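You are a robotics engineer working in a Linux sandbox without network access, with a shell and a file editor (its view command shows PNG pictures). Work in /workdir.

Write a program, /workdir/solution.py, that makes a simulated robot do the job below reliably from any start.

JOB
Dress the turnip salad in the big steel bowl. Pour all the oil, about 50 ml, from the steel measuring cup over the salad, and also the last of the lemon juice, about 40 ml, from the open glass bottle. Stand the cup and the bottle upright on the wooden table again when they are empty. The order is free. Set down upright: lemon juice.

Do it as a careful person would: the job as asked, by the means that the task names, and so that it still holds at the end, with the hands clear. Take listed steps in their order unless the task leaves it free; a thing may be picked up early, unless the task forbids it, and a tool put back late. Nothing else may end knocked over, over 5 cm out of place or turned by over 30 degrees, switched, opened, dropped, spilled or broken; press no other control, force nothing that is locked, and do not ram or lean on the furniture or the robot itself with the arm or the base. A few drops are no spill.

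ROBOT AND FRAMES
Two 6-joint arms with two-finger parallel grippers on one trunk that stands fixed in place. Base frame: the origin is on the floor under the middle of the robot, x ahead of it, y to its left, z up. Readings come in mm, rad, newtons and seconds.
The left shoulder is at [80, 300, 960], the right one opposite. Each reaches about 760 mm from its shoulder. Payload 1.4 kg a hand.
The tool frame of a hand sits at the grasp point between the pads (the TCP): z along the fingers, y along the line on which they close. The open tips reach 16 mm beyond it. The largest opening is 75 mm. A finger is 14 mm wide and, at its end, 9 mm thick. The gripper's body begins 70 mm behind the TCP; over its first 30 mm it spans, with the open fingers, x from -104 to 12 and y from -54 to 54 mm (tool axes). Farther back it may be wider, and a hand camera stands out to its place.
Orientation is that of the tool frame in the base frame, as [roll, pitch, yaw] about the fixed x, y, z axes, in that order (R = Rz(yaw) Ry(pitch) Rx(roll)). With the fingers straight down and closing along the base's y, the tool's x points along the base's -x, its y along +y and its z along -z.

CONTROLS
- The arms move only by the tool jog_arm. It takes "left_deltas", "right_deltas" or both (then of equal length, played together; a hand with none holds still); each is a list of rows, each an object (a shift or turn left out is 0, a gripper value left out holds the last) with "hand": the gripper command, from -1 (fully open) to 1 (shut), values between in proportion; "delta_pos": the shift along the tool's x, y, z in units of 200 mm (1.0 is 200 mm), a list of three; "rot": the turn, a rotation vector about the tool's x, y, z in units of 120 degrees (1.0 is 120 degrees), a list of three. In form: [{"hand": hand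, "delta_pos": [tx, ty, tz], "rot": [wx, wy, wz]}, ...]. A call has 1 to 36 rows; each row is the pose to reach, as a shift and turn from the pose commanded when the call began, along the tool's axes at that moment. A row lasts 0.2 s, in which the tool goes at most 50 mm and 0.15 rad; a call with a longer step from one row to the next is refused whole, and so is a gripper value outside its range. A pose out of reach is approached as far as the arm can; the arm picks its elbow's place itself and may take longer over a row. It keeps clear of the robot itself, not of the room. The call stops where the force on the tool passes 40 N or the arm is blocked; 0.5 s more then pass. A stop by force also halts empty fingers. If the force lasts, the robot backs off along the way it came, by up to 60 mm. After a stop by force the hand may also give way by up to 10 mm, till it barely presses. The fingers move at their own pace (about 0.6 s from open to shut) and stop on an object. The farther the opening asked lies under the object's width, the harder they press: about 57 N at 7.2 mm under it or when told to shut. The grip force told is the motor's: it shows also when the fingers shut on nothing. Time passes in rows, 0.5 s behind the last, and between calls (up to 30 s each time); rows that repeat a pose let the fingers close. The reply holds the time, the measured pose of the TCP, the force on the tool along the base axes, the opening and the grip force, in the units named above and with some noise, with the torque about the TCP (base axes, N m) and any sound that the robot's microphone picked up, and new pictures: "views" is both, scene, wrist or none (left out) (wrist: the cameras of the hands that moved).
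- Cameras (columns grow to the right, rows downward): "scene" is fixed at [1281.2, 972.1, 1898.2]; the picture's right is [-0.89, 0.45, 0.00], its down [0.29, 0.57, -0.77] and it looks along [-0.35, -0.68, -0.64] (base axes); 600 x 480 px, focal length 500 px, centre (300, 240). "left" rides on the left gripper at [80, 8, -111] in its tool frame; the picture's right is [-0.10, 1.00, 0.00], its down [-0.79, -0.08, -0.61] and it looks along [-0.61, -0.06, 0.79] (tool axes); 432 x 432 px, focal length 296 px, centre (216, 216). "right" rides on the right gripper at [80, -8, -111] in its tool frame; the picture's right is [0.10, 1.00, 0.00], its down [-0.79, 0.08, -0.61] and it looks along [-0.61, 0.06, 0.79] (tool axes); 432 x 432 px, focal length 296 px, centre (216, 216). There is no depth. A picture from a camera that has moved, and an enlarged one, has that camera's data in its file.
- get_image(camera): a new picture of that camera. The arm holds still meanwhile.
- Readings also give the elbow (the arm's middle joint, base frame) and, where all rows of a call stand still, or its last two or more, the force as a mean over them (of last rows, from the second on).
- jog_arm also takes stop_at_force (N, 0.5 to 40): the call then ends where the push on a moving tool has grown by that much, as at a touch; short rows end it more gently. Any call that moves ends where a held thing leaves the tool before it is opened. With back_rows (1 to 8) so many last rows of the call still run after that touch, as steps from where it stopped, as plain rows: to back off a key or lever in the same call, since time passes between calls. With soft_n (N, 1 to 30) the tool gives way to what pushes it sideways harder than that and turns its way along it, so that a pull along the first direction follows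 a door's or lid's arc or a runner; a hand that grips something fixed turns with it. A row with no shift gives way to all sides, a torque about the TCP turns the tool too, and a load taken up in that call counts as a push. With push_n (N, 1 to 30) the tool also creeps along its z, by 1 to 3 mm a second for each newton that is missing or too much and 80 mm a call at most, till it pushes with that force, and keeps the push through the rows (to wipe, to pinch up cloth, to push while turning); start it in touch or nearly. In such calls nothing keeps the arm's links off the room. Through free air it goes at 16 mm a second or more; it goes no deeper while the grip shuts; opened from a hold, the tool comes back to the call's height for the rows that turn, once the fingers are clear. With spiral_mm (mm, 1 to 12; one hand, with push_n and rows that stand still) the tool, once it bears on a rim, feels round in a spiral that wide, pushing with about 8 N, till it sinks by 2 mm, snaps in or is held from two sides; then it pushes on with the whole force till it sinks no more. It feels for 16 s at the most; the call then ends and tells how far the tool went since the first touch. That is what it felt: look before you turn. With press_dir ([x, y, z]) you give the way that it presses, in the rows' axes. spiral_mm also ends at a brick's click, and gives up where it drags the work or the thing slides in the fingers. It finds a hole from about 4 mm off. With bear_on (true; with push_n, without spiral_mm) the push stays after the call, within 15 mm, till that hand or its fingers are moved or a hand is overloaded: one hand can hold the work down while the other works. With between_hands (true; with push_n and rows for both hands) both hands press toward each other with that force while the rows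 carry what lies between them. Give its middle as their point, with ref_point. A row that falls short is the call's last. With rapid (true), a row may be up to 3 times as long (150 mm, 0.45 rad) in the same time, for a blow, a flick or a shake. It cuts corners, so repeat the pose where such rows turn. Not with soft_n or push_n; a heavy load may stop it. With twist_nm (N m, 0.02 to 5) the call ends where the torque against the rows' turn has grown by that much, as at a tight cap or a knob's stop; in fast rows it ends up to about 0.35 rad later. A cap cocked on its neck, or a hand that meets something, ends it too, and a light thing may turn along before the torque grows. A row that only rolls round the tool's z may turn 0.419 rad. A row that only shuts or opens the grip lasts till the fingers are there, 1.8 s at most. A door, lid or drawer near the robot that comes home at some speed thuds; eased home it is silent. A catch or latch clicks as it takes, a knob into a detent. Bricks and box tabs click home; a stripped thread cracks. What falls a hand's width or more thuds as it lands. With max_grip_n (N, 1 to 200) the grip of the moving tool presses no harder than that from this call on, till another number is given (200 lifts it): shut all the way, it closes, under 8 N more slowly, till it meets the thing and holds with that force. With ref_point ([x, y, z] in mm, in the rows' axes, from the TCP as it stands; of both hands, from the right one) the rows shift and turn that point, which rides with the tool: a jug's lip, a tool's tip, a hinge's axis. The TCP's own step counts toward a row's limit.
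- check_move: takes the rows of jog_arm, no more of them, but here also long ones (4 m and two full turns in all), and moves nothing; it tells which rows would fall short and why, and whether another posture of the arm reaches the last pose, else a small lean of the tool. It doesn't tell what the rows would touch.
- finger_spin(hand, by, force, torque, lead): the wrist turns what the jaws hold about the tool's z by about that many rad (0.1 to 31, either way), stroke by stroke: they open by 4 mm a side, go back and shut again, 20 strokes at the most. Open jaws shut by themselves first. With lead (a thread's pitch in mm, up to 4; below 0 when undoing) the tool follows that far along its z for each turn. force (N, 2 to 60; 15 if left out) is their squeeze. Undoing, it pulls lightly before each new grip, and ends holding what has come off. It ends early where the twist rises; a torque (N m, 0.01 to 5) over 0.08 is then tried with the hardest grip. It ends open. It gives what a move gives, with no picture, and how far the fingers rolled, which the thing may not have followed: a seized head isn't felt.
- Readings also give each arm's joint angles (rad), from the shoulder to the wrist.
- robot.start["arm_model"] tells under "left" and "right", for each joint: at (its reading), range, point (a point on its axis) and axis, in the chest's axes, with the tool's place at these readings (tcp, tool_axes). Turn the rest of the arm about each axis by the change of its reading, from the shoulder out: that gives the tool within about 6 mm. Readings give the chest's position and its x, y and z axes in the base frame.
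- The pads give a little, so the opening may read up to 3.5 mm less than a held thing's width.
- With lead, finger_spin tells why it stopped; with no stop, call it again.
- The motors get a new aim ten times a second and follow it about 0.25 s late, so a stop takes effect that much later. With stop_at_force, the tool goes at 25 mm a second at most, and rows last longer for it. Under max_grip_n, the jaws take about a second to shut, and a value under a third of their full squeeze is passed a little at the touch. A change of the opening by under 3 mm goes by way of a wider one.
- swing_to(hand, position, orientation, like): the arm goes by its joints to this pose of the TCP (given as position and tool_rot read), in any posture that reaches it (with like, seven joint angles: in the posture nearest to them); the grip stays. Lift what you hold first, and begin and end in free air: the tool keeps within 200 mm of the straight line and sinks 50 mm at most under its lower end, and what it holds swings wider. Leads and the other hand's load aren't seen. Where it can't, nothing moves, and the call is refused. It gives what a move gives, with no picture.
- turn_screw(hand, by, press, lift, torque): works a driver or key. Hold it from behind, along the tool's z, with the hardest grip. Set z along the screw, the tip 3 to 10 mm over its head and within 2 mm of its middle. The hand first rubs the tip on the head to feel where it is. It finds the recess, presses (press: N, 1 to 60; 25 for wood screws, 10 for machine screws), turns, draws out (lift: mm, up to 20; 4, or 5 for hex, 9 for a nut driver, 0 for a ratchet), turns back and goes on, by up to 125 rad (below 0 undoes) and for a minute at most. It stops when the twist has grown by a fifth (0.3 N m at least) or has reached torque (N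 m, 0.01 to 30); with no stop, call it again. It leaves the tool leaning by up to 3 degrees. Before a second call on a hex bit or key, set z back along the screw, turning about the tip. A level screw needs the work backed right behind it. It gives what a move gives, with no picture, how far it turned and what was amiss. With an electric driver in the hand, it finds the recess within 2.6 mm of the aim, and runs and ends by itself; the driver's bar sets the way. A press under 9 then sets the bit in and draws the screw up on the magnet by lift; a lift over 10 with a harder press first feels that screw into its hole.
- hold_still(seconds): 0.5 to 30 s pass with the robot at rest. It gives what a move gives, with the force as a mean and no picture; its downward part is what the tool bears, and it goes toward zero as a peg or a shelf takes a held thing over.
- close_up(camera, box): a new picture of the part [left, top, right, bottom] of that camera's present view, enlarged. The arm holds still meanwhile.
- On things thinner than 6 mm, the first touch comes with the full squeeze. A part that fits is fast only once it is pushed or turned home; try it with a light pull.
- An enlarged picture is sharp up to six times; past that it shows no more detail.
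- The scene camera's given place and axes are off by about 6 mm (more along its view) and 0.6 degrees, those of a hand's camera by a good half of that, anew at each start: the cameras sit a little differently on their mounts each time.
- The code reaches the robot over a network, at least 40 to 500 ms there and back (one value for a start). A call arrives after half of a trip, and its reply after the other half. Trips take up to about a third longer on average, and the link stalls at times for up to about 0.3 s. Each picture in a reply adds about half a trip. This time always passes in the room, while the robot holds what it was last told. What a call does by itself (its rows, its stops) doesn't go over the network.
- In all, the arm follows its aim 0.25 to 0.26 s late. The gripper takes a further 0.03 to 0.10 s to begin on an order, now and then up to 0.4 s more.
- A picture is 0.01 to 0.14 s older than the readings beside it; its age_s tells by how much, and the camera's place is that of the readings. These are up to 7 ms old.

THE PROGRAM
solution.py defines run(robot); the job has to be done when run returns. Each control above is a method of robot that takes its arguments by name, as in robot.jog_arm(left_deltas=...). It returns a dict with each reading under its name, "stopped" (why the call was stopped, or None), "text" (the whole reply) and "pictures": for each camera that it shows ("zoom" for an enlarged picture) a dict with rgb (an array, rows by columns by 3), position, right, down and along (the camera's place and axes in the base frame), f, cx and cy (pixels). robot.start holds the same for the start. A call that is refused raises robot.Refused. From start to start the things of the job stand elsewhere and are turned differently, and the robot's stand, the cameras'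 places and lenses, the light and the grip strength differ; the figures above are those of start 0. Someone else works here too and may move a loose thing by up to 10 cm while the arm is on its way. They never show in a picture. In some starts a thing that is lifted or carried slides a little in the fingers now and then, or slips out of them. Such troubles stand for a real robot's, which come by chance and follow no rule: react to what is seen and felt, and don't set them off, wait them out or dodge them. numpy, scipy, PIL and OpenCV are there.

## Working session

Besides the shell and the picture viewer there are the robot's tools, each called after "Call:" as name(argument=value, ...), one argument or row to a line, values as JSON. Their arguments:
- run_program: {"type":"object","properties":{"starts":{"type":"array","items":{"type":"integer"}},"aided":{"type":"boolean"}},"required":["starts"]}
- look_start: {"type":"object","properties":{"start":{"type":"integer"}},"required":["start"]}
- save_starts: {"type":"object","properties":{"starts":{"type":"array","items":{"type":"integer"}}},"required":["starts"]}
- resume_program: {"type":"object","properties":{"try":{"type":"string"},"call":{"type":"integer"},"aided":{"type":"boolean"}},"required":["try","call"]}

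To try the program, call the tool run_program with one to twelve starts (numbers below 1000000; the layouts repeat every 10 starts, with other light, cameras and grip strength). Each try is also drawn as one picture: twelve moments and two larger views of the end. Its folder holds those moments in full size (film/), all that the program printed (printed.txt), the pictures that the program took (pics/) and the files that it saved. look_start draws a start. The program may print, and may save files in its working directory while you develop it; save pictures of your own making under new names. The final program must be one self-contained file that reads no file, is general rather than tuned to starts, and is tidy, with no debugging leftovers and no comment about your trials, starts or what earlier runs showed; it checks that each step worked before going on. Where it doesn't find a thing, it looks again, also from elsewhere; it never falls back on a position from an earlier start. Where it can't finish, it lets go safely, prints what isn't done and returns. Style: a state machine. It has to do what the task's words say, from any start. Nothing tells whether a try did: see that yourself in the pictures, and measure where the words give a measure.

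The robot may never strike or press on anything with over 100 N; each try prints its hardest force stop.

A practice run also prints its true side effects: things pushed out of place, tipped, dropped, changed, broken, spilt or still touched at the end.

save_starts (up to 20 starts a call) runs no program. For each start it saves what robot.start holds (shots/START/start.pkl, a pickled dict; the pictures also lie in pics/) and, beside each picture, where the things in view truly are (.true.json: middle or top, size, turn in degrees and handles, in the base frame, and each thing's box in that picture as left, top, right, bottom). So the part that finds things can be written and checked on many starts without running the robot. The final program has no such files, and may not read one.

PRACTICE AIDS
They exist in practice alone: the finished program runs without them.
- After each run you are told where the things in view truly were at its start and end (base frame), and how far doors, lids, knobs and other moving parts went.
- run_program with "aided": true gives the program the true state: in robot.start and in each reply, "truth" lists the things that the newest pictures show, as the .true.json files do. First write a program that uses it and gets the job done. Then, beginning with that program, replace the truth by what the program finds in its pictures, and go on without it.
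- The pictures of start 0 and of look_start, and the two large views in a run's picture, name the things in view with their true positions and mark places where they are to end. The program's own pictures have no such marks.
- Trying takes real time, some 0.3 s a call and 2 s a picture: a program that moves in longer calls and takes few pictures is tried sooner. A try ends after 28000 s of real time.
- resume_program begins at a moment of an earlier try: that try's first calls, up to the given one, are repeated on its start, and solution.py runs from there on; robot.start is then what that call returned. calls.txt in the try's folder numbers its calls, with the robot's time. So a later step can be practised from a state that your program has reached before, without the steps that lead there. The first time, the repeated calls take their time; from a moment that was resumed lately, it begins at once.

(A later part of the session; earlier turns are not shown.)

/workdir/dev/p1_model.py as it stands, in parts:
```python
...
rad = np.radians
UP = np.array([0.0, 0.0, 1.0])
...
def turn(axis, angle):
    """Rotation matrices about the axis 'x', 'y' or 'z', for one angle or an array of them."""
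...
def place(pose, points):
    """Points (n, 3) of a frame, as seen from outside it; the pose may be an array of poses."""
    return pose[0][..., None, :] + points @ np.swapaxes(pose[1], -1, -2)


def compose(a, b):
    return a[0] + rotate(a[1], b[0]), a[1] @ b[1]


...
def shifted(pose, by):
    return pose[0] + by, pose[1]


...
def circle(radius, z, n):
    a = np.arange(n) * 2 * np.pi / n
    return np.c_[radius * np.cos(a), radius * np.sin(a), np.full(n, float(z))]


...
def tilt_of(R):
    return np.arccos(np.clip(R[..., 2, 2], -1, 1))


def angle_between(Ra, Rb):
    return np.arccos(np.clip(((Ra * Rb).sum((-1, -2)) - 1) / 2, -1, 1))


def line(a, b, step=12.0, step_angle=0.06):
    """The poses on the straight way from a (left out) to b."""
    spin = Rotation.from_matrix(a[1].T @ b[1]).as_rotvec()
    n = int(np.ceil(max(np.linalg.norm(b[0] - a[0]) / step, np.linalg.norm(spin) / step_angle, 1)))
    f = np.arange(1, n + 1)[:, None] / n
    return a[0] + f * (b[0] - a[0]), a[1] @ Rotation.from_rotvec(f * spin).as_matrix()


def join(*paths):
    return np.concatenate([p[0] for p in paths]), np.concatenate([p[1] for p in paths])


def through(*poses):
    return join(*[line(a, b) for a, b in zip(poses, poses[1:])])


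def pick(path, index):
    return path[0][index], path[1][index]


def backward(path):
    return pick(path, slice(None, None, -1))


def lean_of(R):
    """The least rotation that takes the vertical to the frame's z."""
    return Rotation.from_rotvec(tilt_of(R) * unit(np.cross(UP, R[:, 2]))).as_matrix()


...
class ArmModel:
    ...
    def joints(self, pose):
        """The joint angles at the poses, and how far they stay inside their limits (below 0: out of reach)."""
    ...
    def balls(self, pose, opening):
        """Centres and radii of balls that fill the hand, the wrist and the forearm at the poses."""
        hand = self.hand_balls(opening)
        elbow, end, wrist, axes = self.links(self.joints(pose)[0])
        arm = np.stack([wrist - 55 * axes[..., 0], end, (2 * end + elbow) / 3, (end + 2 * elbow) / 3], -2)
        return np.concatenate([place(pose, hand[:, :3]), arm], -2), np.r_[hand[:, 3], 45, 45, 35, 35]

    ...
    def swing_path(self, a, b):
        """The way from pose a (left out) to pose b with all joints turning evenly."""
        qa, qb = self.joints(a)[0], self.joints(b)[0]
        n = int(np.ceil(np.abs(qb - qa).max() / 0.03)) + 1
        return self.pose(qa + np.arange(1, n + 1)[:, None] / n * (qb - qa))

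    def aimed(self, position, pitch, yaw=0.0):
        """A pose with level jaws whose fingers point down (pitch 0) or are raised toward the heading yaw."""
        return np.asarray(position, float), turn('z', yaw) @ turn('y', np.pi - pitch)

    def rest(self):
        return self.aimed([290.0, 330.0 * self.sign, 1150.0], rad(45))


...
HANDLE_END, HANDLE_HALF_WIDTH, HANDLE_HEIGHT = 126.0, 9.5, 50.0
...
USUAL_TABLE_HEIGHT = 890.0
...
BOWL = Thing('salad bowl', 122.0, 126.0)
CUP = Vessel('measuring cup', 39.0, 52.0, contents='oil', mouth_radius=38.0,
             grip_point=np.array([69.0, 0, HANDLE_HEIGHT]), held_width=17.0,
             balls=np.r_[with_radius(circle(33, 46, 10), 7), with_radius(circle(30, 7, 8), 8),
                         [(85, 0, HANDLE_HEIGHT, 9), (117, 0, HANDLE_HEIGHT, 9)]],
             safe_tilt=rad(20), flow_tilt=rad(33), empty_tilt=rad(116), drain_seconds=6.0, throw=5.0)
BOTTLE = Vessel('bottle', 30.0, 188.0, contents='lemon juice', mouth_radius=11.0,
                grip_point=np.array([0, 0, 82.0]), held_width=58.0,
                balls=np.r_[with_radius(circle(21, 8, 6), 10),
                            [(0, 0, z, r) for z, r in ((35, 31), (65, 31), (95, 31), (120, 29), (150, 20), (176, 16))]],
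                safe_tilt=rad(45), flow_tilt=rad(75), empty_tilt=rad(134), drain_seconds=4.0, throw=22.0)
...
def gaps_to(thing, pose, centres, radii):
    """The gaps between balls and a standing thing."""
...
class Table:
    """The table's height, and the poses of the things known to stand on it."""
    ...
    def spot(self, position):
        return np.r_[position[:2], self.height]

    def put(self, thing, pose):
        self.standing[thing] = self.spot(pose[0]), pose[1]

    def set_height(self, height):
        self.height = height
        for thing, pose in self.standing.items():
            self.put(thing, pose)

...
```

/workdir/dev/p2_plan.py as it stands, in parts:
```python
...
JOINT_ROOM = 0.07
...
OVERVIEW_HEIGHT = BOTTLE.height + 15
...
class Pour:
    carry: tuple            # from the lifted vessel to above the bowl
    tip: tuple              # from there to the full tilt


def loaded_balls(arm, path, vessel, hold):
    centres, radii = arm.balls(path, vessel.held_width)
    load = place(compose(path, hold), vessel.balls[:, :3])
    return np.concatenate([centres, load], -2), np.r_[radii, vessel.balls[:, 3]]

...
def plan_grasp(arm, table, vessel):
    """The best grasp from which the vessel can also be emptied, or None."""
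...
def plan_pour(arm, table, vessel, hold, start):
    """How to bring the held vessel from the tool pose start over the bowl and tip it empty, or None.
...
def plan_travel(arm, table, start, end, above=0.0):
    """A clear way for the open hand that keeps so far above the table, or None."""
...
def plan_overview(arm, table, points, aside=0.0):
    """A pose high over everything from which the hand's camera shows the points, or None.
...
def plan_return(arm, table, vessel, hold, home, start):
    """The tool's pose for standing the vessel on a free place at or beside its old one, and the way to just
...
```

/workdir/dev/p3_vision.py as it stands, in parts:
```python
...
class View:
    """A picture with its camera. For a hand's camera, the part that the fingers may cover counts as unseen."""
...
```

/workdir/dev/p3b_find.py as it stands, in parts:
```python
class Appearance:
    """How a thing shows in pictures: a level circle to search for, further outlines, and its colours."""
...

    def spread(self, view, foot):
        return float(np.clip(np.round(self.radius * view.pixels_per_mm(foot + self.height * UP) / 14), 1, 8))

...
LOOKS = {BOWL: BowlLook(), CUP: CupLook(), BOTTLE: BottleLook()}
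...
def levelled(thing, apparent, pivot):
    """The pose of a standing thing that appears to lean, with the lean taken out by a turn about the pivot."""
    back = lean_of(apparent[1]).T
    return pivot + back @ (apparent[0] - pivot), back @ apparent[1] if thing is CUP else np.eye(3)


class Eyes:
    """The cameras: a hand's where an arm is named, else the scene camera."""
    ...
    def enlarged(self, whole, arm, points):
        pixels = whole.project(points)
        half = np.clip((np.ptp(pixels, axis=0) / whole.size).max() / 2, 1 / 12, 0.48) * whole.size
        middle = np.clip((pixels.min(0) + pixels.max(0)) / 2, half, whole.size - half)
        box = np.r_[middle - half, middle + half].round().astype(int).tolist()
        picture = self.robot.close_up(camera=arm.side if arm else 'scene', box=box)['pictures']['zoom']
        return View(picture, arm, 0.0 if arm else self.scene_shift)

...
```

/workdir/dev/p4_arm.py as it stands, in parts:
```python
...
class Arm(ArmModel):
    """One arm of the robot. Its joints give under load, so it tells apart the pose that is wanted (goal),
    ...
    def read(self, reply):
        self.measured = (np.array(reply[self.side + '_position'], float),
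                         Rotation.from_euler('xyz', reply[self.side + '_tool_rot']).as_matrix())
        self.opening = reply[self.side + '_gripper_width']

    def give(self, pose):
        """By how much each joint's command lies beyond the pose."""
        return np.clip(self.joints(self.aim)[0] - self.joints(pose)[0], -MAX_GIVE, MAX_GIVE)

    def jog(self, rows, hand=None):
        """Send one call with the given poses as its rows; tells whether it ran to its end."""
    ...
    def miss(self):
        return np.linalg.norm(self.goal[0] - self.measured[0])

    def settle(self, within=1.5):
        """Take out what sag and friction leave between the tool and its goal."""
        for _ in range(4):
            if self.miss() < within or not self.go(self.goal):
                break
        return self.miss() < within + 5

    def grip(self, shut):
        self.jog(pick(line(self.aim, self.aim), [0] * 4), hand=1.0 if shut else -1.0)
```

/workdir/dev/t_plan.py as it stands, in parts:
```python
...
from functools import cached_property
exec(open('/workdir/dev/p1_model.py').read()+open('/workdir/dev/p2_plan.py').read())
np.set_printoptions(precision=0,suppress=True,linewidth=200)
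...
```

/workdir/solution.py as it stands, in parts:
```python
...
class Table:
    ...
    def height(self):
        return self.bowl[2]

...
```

```bash
cd /workdir/dev; python - <<'EOF'
s=open('p3b_find.py').read()
s=s.replace('''    def spread(self, view, foot):''','''    def top(self, pose):
        return pose[0] + self.height * pose[1][:, 2]

    def spread(self, view, foot):''')
open('p3b_find.py','w').write(s)
s=open('p4_arm.py').read()
s=s.replace('''    def grip(self, shut):
        self.jog(pick(line(self.aim, self.aim), [0] * 4), hand=1.0 if shut else -1.0)
''','''    def lower_to_touch(self, lowest):
        """Go down in short steps until the tool stays behind; tells whether it did so above the given height."""
        lag = max(self.measured[0][2] - self.goal[0][2], 0)
        while self.measured[0][2] > lowest:
            if not self.go(shifted(self.goal, -5 * UP), adapt=False):
                return True
            if self.measured[0][2] - self.goal[0][2] > lag + 11:
                return True
        return False

    def relax(self, give):
        """Stay where the tool is, with the command only so far beyond it as an empty hand needs."""
        self.goal = self.measured
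        self.jog(line(self.aim, self.pose(self.joints(self.goal)[0] + give), 6.0))

    def grip(self, shut):
        self.jog(pick(line(self.aim, self.aim), [0] * 4), hand=1.0 if shut else -1.0)
''')
open('p4_arm.py','w').write(s)
EOF
cat > p5_job.py <<'EOF'


# ---------------------------------------------------------------- the job

SURVEY_PLACES = ((560, 330), (560, 0), (560, -330))
MAX_ATTEMPTS, MAX_POURS, MAX_STEPS = 6, 3, 200
LOADED = dict(speed=110.0, spin=0.45, rows_per_call=10)


class State(Enum):
    RAISE_HANDS = auto()
    SURVEY = auto()
    NEXT_VESSEL = auto()
    SIGHT = auto()
    APPROACH = auto()
    ALIGN = auto()
    GRIP = auto()
    LIFT = auto()
    CARRY = auto()
    POUR = auto()
    CARRY_BACK = auto()
    SET_DOWN = auto()
    LET_GO = auto()
    INSPECT = auto()
    PARK = auto()
    DONE = auto()


@dataclass
class Chore:
    """How far the emptying of one vessel has got."""
    vessel: Vessel
    attempts: int = 0
    pours: int = 0
    empty: bool = False
    stands: bool = False
    trouble: str = ''


class Job:
    """A state machine: each state is the method of its name, which does one step, checks it and names the next."""

    def __init__(self, robot):
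        self.robot = robot
        self.eyes = Eyes(robot)
        self.arms = [Arm(robot, 'left'), Arm(robot, 'right')]
        self.table = Table(USUAL_TABLE_HEIGHT, {})
        self.chores = [Chore(CUP), Chore(BOTTLE)]
        self.waiting = list(self.chores)
        self.chore = self.arm = self.grasp = self.plan = None
        self.home = None            # the tool's pose at which it takes the vessel and stands it down
        self.empty_give = None      # the joints' give there without a load

    @property
    def vessel(self):
        return self.chore.vessel

    def run(self):
        state = State.RAISE_HANDS
        while state is not State.DONE:
            state = getattr(self, state.name.lower())()
        for chore in self.chores:
            if not chore.empty:
                print(f'Not done: the {chore.vessel.contents} is not all poured ({chore.trouble}).')
            if not chore.stands:
                print(f'Not done: the {chore.vessel.name} was not seen standing on the table ({chore.trouble}).')

    # ---- helpers

    def note(self, trouble, state):
        print(f'{self.vessel.name}: {trouble}')
        self.chore.trouble = trouble
        return state

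    def holding(self):
        return abs(self.arm.opening - self.vessel.held_width) < 5

    def arms_nearest(self, position):
        return sorted(self.arms, key=lambda arm: np.linalg.norm(arm.base - position))

    def travel(self, arm, pose, above):
        path = plan_travel(arm, self.table, arm.goal, pose, above)
        return path is not None and arm.follow(path)

    def look_from_above(self, arm, thing, near, asides=(0.0, 0.6, -0.6), reach=170):
        """Find the thing with the hand's camera and note where it stands; gives the sighting or None."""
        points = near + np.r_[circle(thing.radius + 30, thing.height, 12), circle(thing.radius, 0, 4)]
        if thing is CUP:
            points = np.r_[points, near + circle(HANDLE_END, HANDLE_HEIGHT, 8)]
        for aside in asides:
            pose = plan_overview(arm, self.table, points, aside)
            if pose is not None and self.travel(arm, pose, OVERVIEW_HEIGHT):
                sighting = self.eyes.find(thing, near, reach, arm)
                if sighting:
                    self.table.put(thing, sighting.stand)
                    return sighting
        return None

    def look_from_afar(self, thing, near, reach):
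        """Find the thing with the scene camera and note where it stands."""
        sighting = self.eyes.find(thing, near, reach, height_slack=2.0)
        if sighting:
            self.table.put(thing, sighting.stand)
        return sighting

    def search(self, thing):
        """Look all over the table for the thing, first with the scene camera, then with the hands."""
        self.table.standing.pop(thing, None)
        spots = [self.table.spot(xy) for xy in SURVEY_PLACES]
        if any(self.look_from_afar(thing, near, 250) for near in spots):
            return True
        for near in spots:
            arm = self.arms_nearest(near)[0]
            sighting = self.look_from_above(arm, thing, near, reach=280)
            self.travel(arm, arm.rest(), OVERVIEW_HEIGHT)
            if sighting:
                return True
        return False

    def bowl_has_moved(self):
        before = self.table.bowl
        self.look_from_afar(BOWL, before, 130)
        return np.linalg.norm(self.table.bowl - before) > 15

    def sight_thing(self, thing):
        sighting = self.look_from_above(self.arm, thing, self.table.standing[thing][0])
        if not sighting and self.search(thing):
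            sighting = self.look_from_above(self.arm, thing, self.table.standing[thing][0])
        return sighting

    def leaning_grasp(self, lean):
        """The tool's pose for the grasp, with as much of the hand's error of aim made up for as the joints allow."""
        position, R = compose(self.table.standing[self.vessel], self.grasp.tool)
        spin = Rotation.from_matrix(lean).as_rotvec()
        stops = position + np.r_[self.grasp.approach, [0 * UP, LIFT * UP]]
        for share in (1.0, 0.75, 0.5, 0.25, 0.0):
            leaning = Rotation.from_rotvec(share * spin).as_matrix() @ R
            if self.arm.joints((stops, leaning))[1].min() > JOINT_ROOM:
                break
        return position, leaning

    def after_mishap(self):
        if self.holding():
            return self.note('the arm was stopped while it carried', State.CARRY_BACK)
        return self.note('it slipped out of the fingers', State.LET_GO)

    # ---- states

    def raise_hands(self):
        for arm in self.arms:
            up = arm.aimed(arm.goal[0] + [-10, 0, 105], rad(5))
            arm.follow(join(line(arm.goal, up), arm.swing_path(up, arm.rest())))
        return State.SURVEY

    def survey(self):
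        for xy in SURVEY_PLACES[1::-1] + SURVEY_PLACES[2:]:
            sighting = self.eyes.find(BOWL, self.table.spot(xy), 250)
            if sighting:
                self.eyes.scene_shift[2] = np.clip(self.table.height - sighting.stand[0][2], -40, 40)
                self.table.put(BOWL, sighting.stand)
                self.table.set_height(sighting.stand[0][2] + self.eyes.scene_shift[2])
                break
        for thing in (BOWL, CUP, BOTTLE):
            if thing not in self.table.standing:
                self.search(thing)
        return State.NEXT_VESSEL

    def next_vessel(self):
        if not self.waiting:
            return State.DONE
        self.chore = self.waiting.pop(0)
        for thing in (BOWL, self.vessel):
            if thing not in self.table.standing and not self.search(thing):
                return self.note(f'the {thing.name} was not found', State.NEXT_VESSEL)
        arms = self.arms_nearest(self.table.standing[self.vessel][0])
        self.arm = next((arm for arm in arms if plan_grasp(arm, self.table, self.vessel)), arms[0])
        return State.SIGHT

    def sight(self):
        self.chore.attempts += 1
        if self.chore.attempts > MAX_ATTEMPTS:
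            return State.PARK
        if not self.sight_thing(BOWL):
            return self.note('the bowl was not found', State.PARK)
        from_afar = self.eyes.find(BOWL, self.table.bowl, 130, height_slack=2.0)
        if from_afar:
            self.eyes.scene_shift[:2] += (self.table.bowl - from_afar.stand[0])[:2]
        self.chore.stands = bool(self.sight_thing(self.vessel))
        return State.APPROACH if self.chore.stands else self.note('it was not found', State.PARK)

    def approach(self):
        self.grasp = plan_grasp(self.arm, self.table, self.vessel)
        if not self.grasp:
            return self.note('no grasp was found from which it can be poured', State.SIGHT)
        self.home = self.leaning_grasp(np.eye(3))
        if not self.travel(self.arm, shifted(self.home, self.grasp.approach[0]), 75):
            return self.note('the hand did not get to it', State.SIGHT)
        return State.ALIGN

    def align(self):
        arm, vessel, look = self.arm, self.vessel, LOOKS[self.vessel]
        lean, slack = np.eye(3), 12.0
        for offset in self.grasp.approach:
            for _ in range(4):
                if not (arm.go(shifted(self.home, offset), speed=80.0) and arm.settle()):
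                    return self.note('the hand was held up on its way in', State.LET_GO)
                tool, stand = arm.measured[0], self.table.standing[vessel]
                guess = tool + lean @ (stand[0] - tool), lean @ stand[1]
                apparent, score = look.track(self.eyes.whole(arm), guess, slack)
                found = levelled(vessel, apparent, tool)
                off = np.linalg.norm(place(found, vessel.grip_point[None]) - place(stand, vessel.grip_point[None]))
                if (score < look.enough_close or off > 3.5 * slack or angle_between(found[1], stand[1]) > rad(12)
                        or tilt_of(apparent[1]) > rad(11)):
                    return self.note('it is not where it was seen', State.LET_GO)
                self.eyes.scene_shift[2] += found[0][2] - self.table.height
                self.table.set_height(found[0][2])
                self.table.put(vessel, found)
                lean, slack = lean_of(apparent[1]), 7.0
                before, self.home = self.home, self.leaning_grasp(lean)
                if np.linalg.norm(self.home[0] - before[0]) < 6 and angle_between(self.home[1], before[1]) < rad(4):
                    break
            else:
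                return self.note('the pictures of it do not agree', State.LET_GO)
        return State.GRIP

    def grip(self):
        arm = self.arm
        if not (arm.follow(through(arm.goal, shifted(self.home, self.grasp.approach[-1]), self.home), speed=50.0)
                and arm.settle()):
            return self.note('the hand was held up on its way in', State.LET_GO)
        self.empty_give = arm.give(arm.measured)
        arm.grip(shut=True)
        return State.LIFT if self.holding() else self.note('the fingers missed it', State.LET_GO)

    def lift(self):
        self.chore.stands = False
        self.plan = None
        if not self.arm.go(shifted(self.home, LIFT * UP), speed=60.0):
            return self.after_mishap()
        self.arm.settle(within=5.0)
        return State.CARRY if self.holding() else self.after_mishap()

    def carry(self):
        arm, vessel = self.arm, self.vessel
        self.bowl_has_moved()
        plan = plan_pour(arm, self.table, vessel, self.grasp.hold, arm.goal)
        if plan is None:
            return self.note('no way was found to pour it', State.CARRY_BACK)
        self.plan = plan
        for leg in (plan.carry, plan.tipping(self.grasp.hold, 0, vessel.flow_tilt - rad(10))):
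            if not (arm.follow(leg, **LOADED) and self.holding()):
                return self.after_mishap()
            if self.bowl_has_moved():
                return self.note('the bowl has moved', State.CARRY)
        return State.POUR

    def pour(self):
        arm, vessel, tip = self.arm, self.vessel, self.plan.tip
        flow = self.plan.tipping(self.grasp.hold, vessel.flow_tilt - rad(10), np.pi)
        tipped = arm.follow(flow, **dict(LOADED, spin=0.22, speed=60.0))
        if tipped:
            self.robot.hold_still(seconds=vessel.drain_seconds)
            self.chore.pours += 1
        reached = np.argmin(angle_between(tip[1], arm.goal[1]))
        if not (self.holding() and arm.follow(backward(pick(tip, slice(reached + 1))), **LOADED) and tipped):
            return self.after_mishap()
        return State.CARRY_BACK

    def carry_back(self):
        arm = self.arm
        self.bowl_has_moved()
        way = plan_return(arm, self.table, self.vessel, self.grasp.hold, self.home, arm.goal)
        if way is None:
            way = self.home, join(backward(self.plan.carry), line(pick(self.plan.carry, 0), shifted(self.home, LIFT * UP)))
        self.home, path = way
        arm.follow(path, **LOADED)
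        return State.SET_DOWN if self.holding() else self.after_mishap()

    def set_down(self):
        arm = self.arm
        arm.go(shifted(self.home, (LIFT - 10) * UP), speed=50.0)
        if not arm.lower_to_touch(self.home[0][2] - 30):
            self.note('the table was not felt under it', None)
        arm.relax(self.empty_give)
        self.table.put(self.vessel, compose(self.home, self.grasp.hold))
        return State.LET_GO

    def let_go(self):
        arm = self.arm
        arm.grip(shut=False)
        start = arm.goal
        arm.follow(through(start, *[shifted(start, offset) for offset in self.grasp.approach[::-1]]), speed=70.0)
        return State.INSPECT if self.chore.pours else State.SIGHT

    def inspect(self):
        sighting = self.sight_thing(self.vessel)
        self.chore.stands = bool(sighting)
        self.chore.empty = True
        return State.PARK

    def park(self):
        self.travel(self.arm, self.arm.rest(), OVERVIEW_HEIGHT)
        return State.NEXT_VESSEL


def run(robot):
    Job(robot).run()
EOF
python - <<'EOF'
s=open('/workdir/dev/p2_plan.py').read()
s=s.replace('''    tip: tuple              # from there to the full tilt
''','''    tip: tuple              # from there to the full tilt

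    def tipping(self, hold, low, high):
        """The part of the tipping during which the vessel's tilt lies between two angles."""
        tilt = np.maximum.accumulate(tilt_of(self.tip[1] @ hold[1]))
        return pick(self.tip, slice(np.searchsorted(tilt, low), max(np.searchsorted(tilt, high), 1)))
''')
open('/workdir/dev/p2_plan.py','w').write(s)
EOF
cat > spy2.py <<'EOF'


# ======== development logging (not part of the final program)
import pickle, time, traceback
np.set_printoptions(precision=1, suppress=True, linewidth=220)
NAMES = {BOWL: 'steel salad bowl', CUP: 'measuring cup', BOTTLE: 'lemon juice bottle'}
def true_stand(T, thing):
    t = T[NAMES[thing]]; p = np.array(t['centre'], float); R = turn('z', rad(t['yaw'])) if thing is CUP else np.eye(3)
    if thing is CUP: p = p - 43.5 * R[:, 0]
    p[2] -= thing.height / 2
    return p, R
class Spy:
    def __init__(s, robot):
        s.r = robot; s.start = robot.start; s.Refused = robot.Refused; s.n = 0; s.clock = 0; s.state = ''; s.job = None; s.pics = []; s.moves = []
        s.truth = {t['name']: t for t in robot.start.get('truth', [])}
    def __getattr__(s, name):
        def f(**kw):
            r = getattr(s.r, name)(**kw); s.n += 1; s.clock = r.get('clock', s.clock); j = s.job
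            new = {t['name']: t for t in r.get('truth', [])} if r.get('pictures') else {}
            for k, t in new.items():
                if k in s.truth and np.linalg.norm(np.subtract(t['centre'], s.truth[k]['centre'])) > 4 and not (
                        j.chore and k == NAMES[j.vessel] and s.state in ('LIFT', 'CARRY', 'POUR', 'CARRY_BACK', 'SET_DOWN')):
                    print('      TRUE MOVE', k, np.subtract(t['centre'], s.truth[k]['centre']), 'tilt', t.get('tilt'))
            s.truth.update(new)
            for cam, p in r.get('pictures', {}).items():
                a = next((a for a in j.arms if a.side == kw.get('camera')), None)
                s.pics.append(dict(n=s.n, tag=s.state, pic=p, cam=kw.get('camera'), zoom=cam == 'zoom', side=a and a.side, tool=j.arm and j.arm.measured, vessel=j.chore and j.vessel.name,
                                   truth=dict(s.truth), grasp=j.grasp and (j.grasp.tool, j.grasp.hold), pours=j.chore and j.chore.pours, standing={t.name: p for t, p in j.table.standing.items()}))
            if name == 'jog_arm':
                side = 'left' if 'left_deltas' in kw else 'right'; a = next(a for a in j.arms if a.side == side)
                s.moves.append(dict(n=s.n, tag=s.state, side=side, aim=a.aim, goal=a.goal, kw=kw, reply={k: v for k, v in r.items() if k not in ('pictures', 'truth')}))
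                extra = [l for l in r['text'].split('\n') if not l.startswith(('left_', 'right_', 'chest', 'clock', 'left joints', 'right joints'))]
                if extra or r['stopped']: print('   !!', s.n, r['stopped'], extra)
            return r
        return f
def held_report(job, tag):
    spy, arm, v = job.robot, job.arm, job.vessel
    if not spy.truth: return
    o = compose(arm.measured, job.grasp.hold)
    whole = View(spy.start['pictures']['scene']); state = spy.state; spy.state = state if state in ('LIFT', 'CARRY', 'POUR', 'CARRY_BACK', 'SET_DOWN') else 'LIFT'
    job.eyes.enlarged(whole, None, o[0] + o[1][:, 2] * v.height / 2 + circle(190, 0, 8)); spy.pics[-1]['tag'] = 'dbg ' + tag
    job.eyes.whole(arm); spy.pics[-1]['tag'] = 'held ' + tag; spy.state = state
    t = spy.truth[NAMES[v]]; mid = place(o, np.array([[43.5, 0, 26]] if v is CUP else [[0, 0, 94]]))[0]; d = np.array(t['centre']) - mid
    lip = place(o, circle(v.mouth_radius, v.height, 36)); lip = lip[np.argmin(lip[:, 2])] + d; b = true_stand(spy.truth, BOWL)[0]
    low = np.min(gaps_to(BOWL, (b, np.eye(3)), place(o, v.balls[:, :3]) + d, v.balls[:, 3]))
    print('      [%d] %-8s' % (spy.n, tag), 'miss', arm.measured[0] - arm.goal[0], 'sag', arm.measured[0] - arm.aim[0], 'w', arm.opening, 'tilt goal %.0f read %.0f true %s' % (
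        np.degrees(tilt_of(arm.goal[1] @ job.grasp.hold[1])), np.degrees(tilt_of(o[1])), t['tilt']), 'true-read', d, 'lip-bowl', lip - b - 126 * UP, 'gap %.0f' % low)
def instrument():
    for st in State:
        if st is State.DONE: continue
        def wrap(f, st=st):
            def g(self):
                self.robot.state = st.name; t = time.process_time(); print('[%d] %.0fs %s' % (self.robot.n, self.robot.clock, st.name))
                out = f(self)
                if st in (State.GRIP, State.LIFT, State.CARRY, State.POUR, State.CARRY_BACK, State.SET_DOWN): held_report(self, st.name.lower())
                return out
            return g
        setattr(Job, st.name.lower(), wrap(getattr(Job, st.name.lower())))
    find0, track0, follow0, go0, relax0 = Eyes.find, Appearance.track, Arm.follow, Arm.go, Arm.relax
    def find(self, thing, near, reach, arm=None, height_slack=15.0):
        s = find0(self, thing, near, reach, arm, height_slack); T = self.robot.truth; msg = 'none'
        if s:
            sc = LOOKS[thing].score(s.view, (s.apparent[0][None], s.apparent[1][None]), max(0.7, LOOKS[thing].spread(s.view, s.apparent[0]) / 4))[0]
            self.robot.pics[-1]['found'] = (thing.name, s.apparent)
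            msg = '%s score %.2f lean %.1f' % (s.stand[0], sc, np.degrees(tilt_of(s.apparent[1])))
            if NAMES[thing] in T: ts = true_stand(T, thing); msg += ' err %s yaw %.0f' % (s.stand[0] - ts[0], np.degrees(angle_between(ts[1], s.stand[1])))
        print('      [%d] find' % self.robot.n, thing.name, arm.side if arm else 'scene', msg)
        return s
    def track(self, view, guess, slack):
        p, s = track0(self, view, guess, slack); g = self.grip_point[None]; SPY.pics[-1]['found'] = ('track', p)
        print('      [%d] track %.2f' % (SPY.n, s), 'off', (place(p, g) - place(guess, g))[0], 'lean', np.degrees(Rotation.from_matrix(lean_of(p[1])).as_rotvec()[:2]), 'miss %.1f' % SPY.job.arm.miss())
        return p, s
    def follow(self, path, **kw):
        if SPY.state == 'POUR' and kw.get('spin', 1) < 0.3 and SPY.truth:
            for part in np.array_split(np.arange(len(path[0])), 3):
                if not follow0(self, pick(path, part), **kw): return False
                held_report(SPY.job, 'flow')
            return True
        return follow0(self, path, **kw)
    def go(self, pose, **kw):
        ok = go0(self, pose, **kw)
        if SPY.state == 'SET_DOWN': print('        down: goal %.1f measured %.1f' % (self.goal[0][2] - SPY.job.home[0][2], self.measured[0][2] - SPY.job.home[0][2]), (self.measured[0] - self.goal[0])[:2])
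        return ok
    Eyes.find, Appearance.track, Arm.follow, Arm.go = find, track, follow, go
def run(robot):
    global SPY
    SPY = Spy(robot); instrument(); SPY.job = Job(SPY)
    try: SPY.job.run()
    except Exception: traceback.print_exc(file=__import__('sys').stdout)
    print('end', SPY.n, SPY.clock)
    pickle.dump(dict(pics=SPY.pics, moves=SPY.moves), open('log.pkl', 'wb'))
EOF
cat > build.sh <<'EOF'
#!/bin/sh
# build.sh [dev]
cd /workdir/dev
cat p1_model.py p2_plan.py p3_vision.py p3b_find.py p4_arm.py p5_job.py > ../solution.py
[ "$1" = dev ] && cat spy2.py >> ../solution.py
python -m py_compile ../solution.py && rm -rf ../__pycache__ && wc -l ../solution.py
EOF
chmod +x build.sh; ./build.sh dev; df -h /workdir | tail -1
```

```text
1399 ../solution.py
/dev/vda        252G  1.8G   80G   3% /
```

Call:
run_program(
  starts=[9,0],
  aided=true,
)

```text
start 9: the program ran to its end; ended at 6 s after 3 calls; force stops 0; side effects: none; picture: runs/007_start9/film.png
truly, at the start (base frame, mm): measuring cup middle [540.0, 248.0, 916.0], turned -38.0 degrees; steel salad bowl middle [532.0, -11.0, 953.0], turned -84.0 degrees; prep table top [896.0, 58.0, 890.0], turned 90.0 degrees; lemon juice bottle middle [531.0, -205.0, 984.0], turned -38.0 degrees; small glass prep bowl middle [703.0, 370.0, 913.0], turned 90.0 degrees; lemon juice bottle cap middle [720.0, -330.0, 901.0], turned 90.0 degrees; small glass prep bowl middle [714.0, 473.0, 913.0], turned 130.0 degrees
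truly, at the end (base frame, mm): measuring cup middle [540.0, 248.0, 916.0], turned -38.0 degrees; steel salad bowl middle [532.0, -11.0, 953.0], turned -84.0 degrees; prep table top [896.0, 58.0, 890.0], turned 90.0 degrees; lemon juice bottle middle [531.0, -205.0, 984.0], turned -38.0 degrees
[0] 0s RAISE_HANDS
[2] 6s SURVEY
Traceback (most recent call last):
  File "solution.py", line 1396, in run
    try: SPY.job.run()
         ~~~~~~~~~~~^^
  File "solution.py", line 1062, in run
    state = getattr(self, state.name.lower())()
  File "solution.py", line 1362, in g
    out = f(self)
  File "solution.py", line 1158, in survey
    sighting = self.eyes.find(BOWL, self.table.spot(xy), 250)
  File "solution.py", line 1369, in find
    s = find0(self, thing, near, reach, arm, height_slack); T = self.robot.truth; msg = 'none'
  File "solution.py", line 894, in find
    wide = whole if arm else self.enlarged(whole, arm, near + circle(reach + look.radius, look.height, 12))
                             ~~~~~~~~~~~~~^^^^^^^^^^^^^^^^^^^^^^^^^^^^^^^^^^^^^^^^^^^^^^^^^^^^^^^^^^^^^^^^^
  File "solution.py", line 887, in enlarged
    picture = self.robot.close_up(camera=arm.side if arm else 'scene', box=box)['pictures']['zoom']
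              ~~~~~~~~~~~~~~~~~~~^^^^^^^^^^^^^^^^^^^^^^^^^^^^^^^^^^^^^^^^^^^^^^
  File "solution.py", line 1329, in f
    if k in s.truth and np.linalg.norm(np.subtract(t['centre'], s.truth[k]['centre'])) > 4 and not (
                                                   ~^^^^^^^^^^
KeyError: 'centre'
end 3 6.0

start 0: the program ran to its end; ended at 7 s after 3 calls; force stops 0; side effects: none; picture: runs/007_start0/film.png
truly, at the start (base frame, mm): measuring cup middle [642.0, 225.0, 916.0], turned -31.0 degrees; steel salad bowl middle [582.0, -75.0, 953.0], turned 85.0 degrees; prep table top [946.0, 58.0, 890.0], turned 90.0 degrees; lemon juice bottle middle [578.0, -412.0, 984.0], turned -101.0 degrees; small glass prep bowl middle [753.0, 370.0, 913.0], turned 90.0 degrees; lemon juice bottle cap middle [770.0, -330.0, 901.0], turned 90.0 degrees; small glass prep bowl middle [764.0, 473.0, 913.0], turned 130.0 degrees; measuring tablespoon middle [832.0, 163.0, 900.0], turned 38.0 degrees
truly, at the end (base frame, mm): measuring cup middle [642.0, 225.0, 916.0], turned -31.0 degrees; steel salad bowl middle [582.0, -75.0, 953.0], turned 85.0 degrees; prep table top [946.0, 58.0, 890.0], turned 90.0 degrees; lemon juice bottle middle [578.0, -412.0, 984.0], turned -101.0 degrees
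[0] 0s RAISE_HANDS
[2] 6s SURVEY
Traceback (most recent call last):
  File "solution.py", line 1396, in run
    try: SPY.job.run()
         ~~~~~~~~~~~^^
  File "solution.py", line 1062, in run
    state = getattr(self, state.name.lower())()
  File "solution.py", line 1362, in g
    out = f(self)
  File "solution.py", line 1158, in survey
    sighting = self.eyes.find(BOWL, self.table.spot(xy), 250)
  File "solution.py", line 1369, in find
    s = find0(self, thing, near, reach, arm, height_slack); T = self.robot.truth; msg = 'none'
  File "solution.py", line 894, in find
    wide = whole if arm else self.enlarged(whole, arm, near + circle(reach + look.radius, look.height, 12))
                             ~~~~~~~~~~~~~^^^^^^^^^^^^^^^^^^^^^^^^^^^^^^^^^^^^^^^^^^^^^^^^^^^^^^^^^^^^^^^^^
  File "solution.py", line 887, in enlarged
    picture = self.robot.close_up(camera=arm.side if arm else 'scene', box=box)['pictures']['zoom']
              ~~~~~~~~~~~~~~~~~~~^^^^^^^^^^^^^^^^^^^^^^^^^^^^^^^^^^^^^^^^^^^^^^
  File "solution.py", line 1329, in f
    if k in s.truth and np.linalg.norm(np.subtract(t['centre'], s.truth[k]['centre'])) > 4 and not (
                                                   ~^^^^^^^^^^
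KeyError: 'centre'
end 3 6.5
```

```bash
cd /workdir/dev; sed -i "s/if k in s.truth and np.linalg.norm/if k in s.truth and 'centre' in t and np.linalg.norm/" spy2.py; ./build.sh dev
```

```text
1399 ../solution.py
```

Call:
run_program(
  starts=[9],
  aided=true,
)

```text
start 9: the program ran to its end; ended at 231 s after 183 calls; force stops 0; side effects: none; picture: runs/008_start9/film.png
truly, at the start (base frame, mm): measuring cup middle [540.0, 248.0, 916.0], turned -38.0 degrees; steel salad bowl middle [532.0, -11.0, 953.0], turned -84.0 degrees; prep table top [896.0, 58.0, 890.0], turned 90.0 degrees; lemon juice bottle middle [531.0, -205.0, 984.0], turned -38.0 degrees; small glass prep bowl middle [703.0, 370.0, 913.0], turned 90.0 degrees; lemon juice bottle cap middle [720.0, -330.0, 901.0], turned 90.0 degrees; small glass prep bowl middle [714.0, 473.0, 913.0], turned 130.0 degrees
truly, at the end (base frame, mm): measuring cup middle [548.0, 245.0, 916.0], turned -38.0 degrees; steel salad bowl middle [532.0, -11.0, 953.0], turned -84.0 degrees; prep table top [896.0, 58.0, 890.0], turned 90.0 degrees; lemon juice bottle middle [539.0, -203.0, 984.0], turned -38.0 degrees
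 LIFT
      [127] lift     miss [-3.1 -0.5 -3.2] sag [ -9.5  -2.1 -34.4] w 58.1 tilt goal 1 read 0 true 1 true-read [ 7.9 -0.1 -7.3] lip-bowl [   5.9 -189.3   97.9] gap 42
[127] 158s CARRY
      [129] find salad bowl scene [524.1  -6.3 893.6] score 0.82 lean 0.3 err [-7.9  4.7  3.6] yaw 0
      [133] find salad bowl scene [524.4  -6.1 893.9] score 0.88 lean 0.3 err [-7.6  4.9  3.9] yaw 0
      [137] find salad bowl scene [524.8  -5.5 894.5] score 0.76 lean 0.2 err [-7.2  5.5  4.5] yaw 0
      [139] carry    miss [-0.7  0.8  2.2] sag [ -4.4   2.3 -12.8] w 58.1 tilt goal 64 read 63 true 64 true-read [ 5.3  1.9 -4. ] lip-bowl [-81.5 -58.6 101.3] gap 53
[139] 170s POUR
      [143] flow     miss [ 1.3 -1.7 -1.1] sag [ -2.3   1.4 -13.7] w 58.1 tilt goal 85 read 85 true 86 true-read [ 5.4  0.8 -5.5] lip-bowl [-30.8 -35.4  70.3] gap 43
      [147] flow     miss [1.1 0.  2.2] sag [  1.    0.6 -10.6] w 57.8 tilt goal 112 read 112 true 113 true-read [ 4.8  0.4 -4.5] lip-bowl [-11.  -20.5  52.2] gap 51
      [151] flow     miss [ 1.3  1.3 -0.3] sag [  3.4   1.  -10.4] w 57.8 tilt goal 134 read 135 true 136 true-read [ 5.1  0.9 -4.2] lip-bowl [ -9.1 -15.1  38.1] gap 38
      [158] pour     miss [-2.  -2.5  3.7] sag [ -2.7  -3.9 -13.2] w 57.8 tilt goal 1 read 1 true 1 true-read [ 7.   0.2 -6. ] lip-bowl [-101.6  -63.3  227.8] gap 38
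[158] 200s CARRY_BACK
      [160] find salad bowl scene [524.3  -6.2 893.8] score 0.88 lean 0.3 err [-7.7  4.8  3.8] yaw 0
      [164] carry_back miss [-0.6 -1.   6.1] sag [ -5.7  -1.1 -12.3] w 57.8 tilt goal 1 read 1 true 1 true-read [ 7.8  0.4 -5.6] lip-bowl [ -15.3 -195.2  108.7] gap 42
[164] 206s SET_DOWN
        down: goal 30.0 measured 29.9 [-0.4 -1. ]
        down: goal 25.0 measured 24.9 [-0.3 -1. ]
        down: goal 20.0 measured 19.5 [-0.5 -0.5]
        down: goal 15.0 measured 14.9 [-0.2 -0.5]
        down: goal 10.0 measured 10.5 [ 0.2 -0.6]
        down: goal 5.0 measured 4.3 [-0.1 -0.4]
        down: goal 0.0 measured -0.5 [-0.7 -0.4]
        down: goal -5.0 measured -0.6 [ 1.2 -0.5]
        down: goal -10.0 measured -0.5 [3.3 0.2]
        down: goal -15.0 measured -0.6 [5.3 0.3]
      [177] set_down miss [ 0.1 -0.4 -0.1] sag [ 0.5 -0.2  2.2] w 57.8 tilt goal 4 read 4 true 2 true-read [ 8.2  1.6 -4.8] lip-bowl [ -12.6 -196.    62.1] gap 40
[177] 219s LET_GO
[179] 224s INSPECT
      [182] find bottle right [ 530.1 -204.3  895.2] score 0.86 lean 4.1 err [-8.9 -1.3  5.2] yaw 0
[182] 226s PARK
[183] 230s NEXT_VESSEL
end 183 230.5
```

```bash
cd /workdir; head -90 runs/008_start9/printed.txt | cut -c1-230
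```

```text
[0] 0s RAISE_HANDS
[2] 6s SURVEY
      [4] find salad bowl scene [540.7   0.9 878.8] score 0.80 lean 0.4 err [  8.7  11.9 -11.2] yaw 0
      [6] find measuring cup scene [516.1 283.2 889.6] score 0.93 lean 0.2 err [10.4  8.4 -0.4] yaw 1
      [7] find bottle scene none
      [9] find bottle scene [ 535.5 -195.7  887.5] score 0.85 lean 0.3 err [ 4.5  9.3 -2.5] yaw 0
[9] 6s NEXT_VESSEL
[9] 6s SIGHT
      [12] find salad bowl left [550.5 -16.8 897.2] score 0.73 lean 0.4 err [18.5 -5.8  7.2] yaw 0
      [14] find salad bowl scene [538.7  -1.2 887.8] score 0.79 lean 0.3 err [ 6.7  9.8 -2.2] yaw 0
      TRUE MOVE small glass prep bowl [ -11. -103.    0.] tilt 0
      [17] find measuring cup left [505.5 284.6 901.9] score 0.92 lean 3.0 err [-0.3  9.8 11.9] yaw 3
[17] 18s APPROACH
[18] 23s ALIGN
      TRUE MOVE small glass prep bowl [ 11. 103.   0.] tilt 0
      [20] track 0.88 off [-4.1 -9.5 13.7] lean [-2.5 -1.4] miss 0.8
      [26] track 0.88 off [-1.  -2.7  0.4] lean [-2.4 -1. ] miss 2.5
[26] 31s GRIP
      [31] grip     miss [-0.3  0.2 -0.5] sag [0.6 1.4 6.1] w 17.4 tilt goal 3 read 3 true 0 true-read [  4.9  -0.4 -12.3] lip-bowl [-41.6 320.6 -77.3] gap 106
[31] 37s LIFT
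      [35] lift     miss [-0.3 -0.6 -2.9] sag [ -3.6   0.7 -17.5] w 17.4 tilt goal 3 read 2 true 1 true-read [  4.1   0.4 -13.1] lip-bowl [-36.2 322.7 -39.9] gap 96
[35] 40s CARRY
      [37] find salad bowl scene [550.4 -16.9 901.6] score 0.79 lean 0.2 err [18.4 -5.9 11.6] yaw 0
      TRUE MOVE small glass prep bowl [  85. -212.    0.] tilt 0
      [42] find salad bowl scene [550.3 -17.2 901.4] score 0.66 lean 0.2 err [18.3 -6.2 11.4] yaw 0
      [45] find salad bowl scene [550.2 -17.2 901.4] score 0.75 lean 0.2 err [18.2 -6.2 11.4] yaw 0
      [47] carry    miss [-3.2 -0.7 -3.7] sag [-4.1  1.2 -7.3] w 17.4 tilt goal 22 read 20 true 20 true-read [  7.   -2.7 -16.3] lip-bowl [-62.1  40.6  75.6] gap 28
[47] 52s POUR
      [51] flow     miss [  4.1  -0.4 -13.8] sag [  2.1   0.4 -21.8] w 17.4 tilt goal 47 read 46 true 46 true-read [ 10.9  -3.  -17.3] lip-bowl [16.2  1.  48.6] gap 17
      [55] flow     miss [-1.3 -0.3  4.1] sag [  5.3  -1.8 -19.5] w 17.3 tilt goal 78 read 78 true 78 true-read [ 15.3  -8.5 -14.9] lip-bowl [ 28.7 -11.3  46.3] gap 39
      [60] flow     miss [-0.4  1.7  1.1] sag [ 2.8  0.5 -7.7] w 17.3 tilt goal 118 read 118 true 118 true-read [ 16.2 -13.1  -7.7] lip-bowl [ 29.5 -14.1 138.4] gap 139
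      [67] pour     miss [-2.4  4.9 14.8] sag [-1.2  1.6  0.5] w 17.3 tilt goal 3 read 4 true 5 true-read [  7.7   2.9 -16.3] lip-bowl [-115.2   90.7   99.5] gap 48
[67] 87s CARRY_BACK
      [69] find salad bowl scene [550.4 -17.  901.6] score 0.72 lean 0.2 err [18.4 -6.  11.6] yaw 0
      TRUE MOVE small glass prep bowl [-85. 212.   0.] tilt 0
      [74] carry_back miss [-0.9  0.1  5.6] sag [-2.4 -0.2  3.1] w 17.2 tilt goal 3 read 3 true 7 true-read [  8.2  -4.3 -16. ] lip-bowl [-38.6 317.  -36.3] gap 93
[74] 95s SET_DOWN
        down: goal 30.0 measured 27.7 [-0.1 -0.6]
        down: goal 25.0 measured 25.8 [ 1.1 -0.5]
        down: goal 20.0 measured 19.9 [ 0.5 -0.2]
        down: goal 15.0 measured 15.3 [ 1.1 -0.7]
        down: goal 10.0 measured 11.4 [0.8 0.4]
        down: goal 5.0 measured 9.8 [ 1.8 -0.4]
        down: goal 0.0 measured 7.0 [ 2.7 -0.6]
        down: goal -5.0 measured 5.5 [3.4 0.2]
        down: goal -10.0 measured 1.7 [ 4.7 -0.6]
      [86] set_down miss [-0.6 -1.6  0.6] sag [ 0.8 -0.3  7.8] w 17.2 tilt goal 4 read 4 true 2 true-read [  6.8  -0.9 -12.3] lip-bowl [-46.  310.8 -77.4] gap 104
[86] 108s LET_GO
[88] 111s INSPECT
      [91] find measuring cup left [509.4 282.2 903.2] score 0.92 lean 3.4 err [-4.3 10.5 13.2] yaw 2
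[91] 115s PARK
[92] 118s NEXT_VESSEL
[92] 118s SIGHT
      [95] find salad bowl right [524.3  -6.1 896.9] score 0.85 lean 1.6 err [-7.7  4.9  6.9] yaw 0
      [97] find salad bowl scene [550.1 -17.4 901.2] score 0.84 lean 0.2 err [18.1 -6.4 11.2] yaw 0
      [100] find bottle right [ 523.3 -206.   897.3] score 0.82 lean 2.4 err [-7.7 -1.   7.3] yaw 0
[100] 125s APPROACH
[101] 130s ALIGN
      [104] track 0.55 off [ 0.9  4.1 -4.9] lean [ 0.9 -2. ] miss 0.5
      [107] track 0.49 off [ 0.7 -1.1 -0.6] lean [ 0.9 -1.4] miss 0.9
      [113] track 0.52 off [-1.  -0.3  0.7] lean [ 0.8 -1.1] miss 1.7
      [116] track 0.54 off [ 0.3 -1.5 -0.1] lean [ 0.2 -0.9] miss 0.8
[116] 146s GRIP
      [123] grip     miss [ 0.4 -0.6 -1.3] sag [0.3 0.1 1.6] w 58.1 tilt goal 1 read 1 true 0 true-read [ 7.7  1.  -5.2] lip-bowl [ -13.  -191.9   61.8] gap 41
[123] 154s LIFT
      [127] lift     miss [-3.1 -0.5 -3.2] sag [ -9.5  -2.1 -34.4] w 58.1 tilt goal 1 read 0 true 1 true-read [ 7.9 -0.1 -7.3] lip-bowl [   5.9 -189.3   97.9] gap 42
[127] 158s CARRY
      [129] find salad bowl scene [524.1  -6.3 893.6] score 0.82 lean 0.3 err [-7.9  4.7  3.6] yaw 0
      [133] find salad bowl scene [524.4  -6.1 893.9] score 0.88 lean 0.3 err [-7.6  4.9  3.9] yaw 0
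      [137] find salad bowl scene [524.8  -5.5 894.5] score 0.76 lean 0.2 err [-7.2  5.5  4.5] yaw 0
      [139] carry    miss [-0.7  0.8  2.2] sag [ -4.4   2.3 -12.8] w 58.1 tilt goal 64 read 63 true 64 true-read [ 5.3  1.9 -4. ] lip-bowl [-81.5 -58.6 101.3] gap 53
[139] 170s POUR
      [143] flow     miss [ 1.3 -1.7 -1.1] sag [ -2.3   1.4 -13.7] w 58.1 tilt goal 85 read 85 true 86 true-read [ 5.4  0.8 -5.5] lip-bowl [-30.8 -35.4  70.3] gap 43
      [147] flow     miss [1.1 0.  2.2] sag [  1.    0.6 -10.6] w 57.8 tilt goal 112 read 112 true 113 true-read [ 4.8  0.4 -4.5] lip-bowl [-11.  -20.5  52.2] gap 51
      [151] flow     miss [ 1.3  1.3 -0.3] sag [  3.4   1.  -10.4] w 57.8 tilt goal 134 read 135 true 136 true-read [ 5.1  0.9 -4.2] lip-bowl [ -9.1 -15.1  38.1] gap 38
      [158] pour     miss [-2.  -2.5  3.7] sag [ -2.7  -3.9 -13.2] w 57.8 tilt goal 1 read 1 true 1 true-read [ 7.   0.2 -6. ] lip-bowl [-101.6  -63.3  227.8] gap 38
[158] 200s CARRY_BACK
      [160] find salad bowl scene [524.3  -6.2 893.8] score 0.88 lean 0.3 err [-7.7  4.8  3.8] yaw 0
      [164] carry_back miss [-0.6 -1.   6.1] sag [ -5.7  -1.1 -12.3] w 57.8 tilt goal 1 read 1 true 1 true-read [ 7.8  0.4 -5.6] lip-bowl [ -15.3 -195.2  108.7] gap 42
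[164] 206s SET_DOWN
        down: goal 30.0 measured 29.9 [-0.4 -1. ]
        down: goal 25.0 measured 24.9 [-0.3 -1. ]
        down: goal 20.0 measured 19.5 [-0.5 -0.5]
        down: goal 15.0 measured 14.9 [-0.2 -0.5]
        down: goal 10.0 measured 10.5 [ 0.2 -0.6]
        down: goal 5.0 measured 4.3 [-0.1 -0.4]
        down: goal 0.0 measured -0.5 [-0.7 -0.4]
        down: goal -5.0 measured -0.6 [ 1.2 -0.5]
        down: goal -10.0 measured -0.5 [3.3 0.2]
        down: goal -15.0 measured -0.6 [5.3 0.3]
```

```bash
cd /workdir/dev; sed -i "s/if k in s.truth and 'centre' in t and np.linalg.norm/if k in s.truth and k in NAMES.values() and np.linalg.norm/" spy2.py; python - <<'EOF'
s=open('/workdir/dev/spy2.py').read()
s=s.replace("""def instrument():""","""import builtins
LOG = []
def print(*a, **k):
    LOG.append(' '.join(str(x) for x in a))
    if not LOG[-1].startswith((' ', '[')) or '!!' in LOG[-1] or 'TRUE' in LOG[-1]: builtins.print(LOG[-1][:300])
def instrument():""")
s=s.replace("""    pickle.dump(dict""","""    open('log.txt', 'w').write('\\n'.join(LOG) + '\\n')
    pickle.dump(dict""")
open('/workdir/dev/spy2.py','w').write(s)
EOF
./build.sh dev
```

```text
1405 ../solution.py
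```

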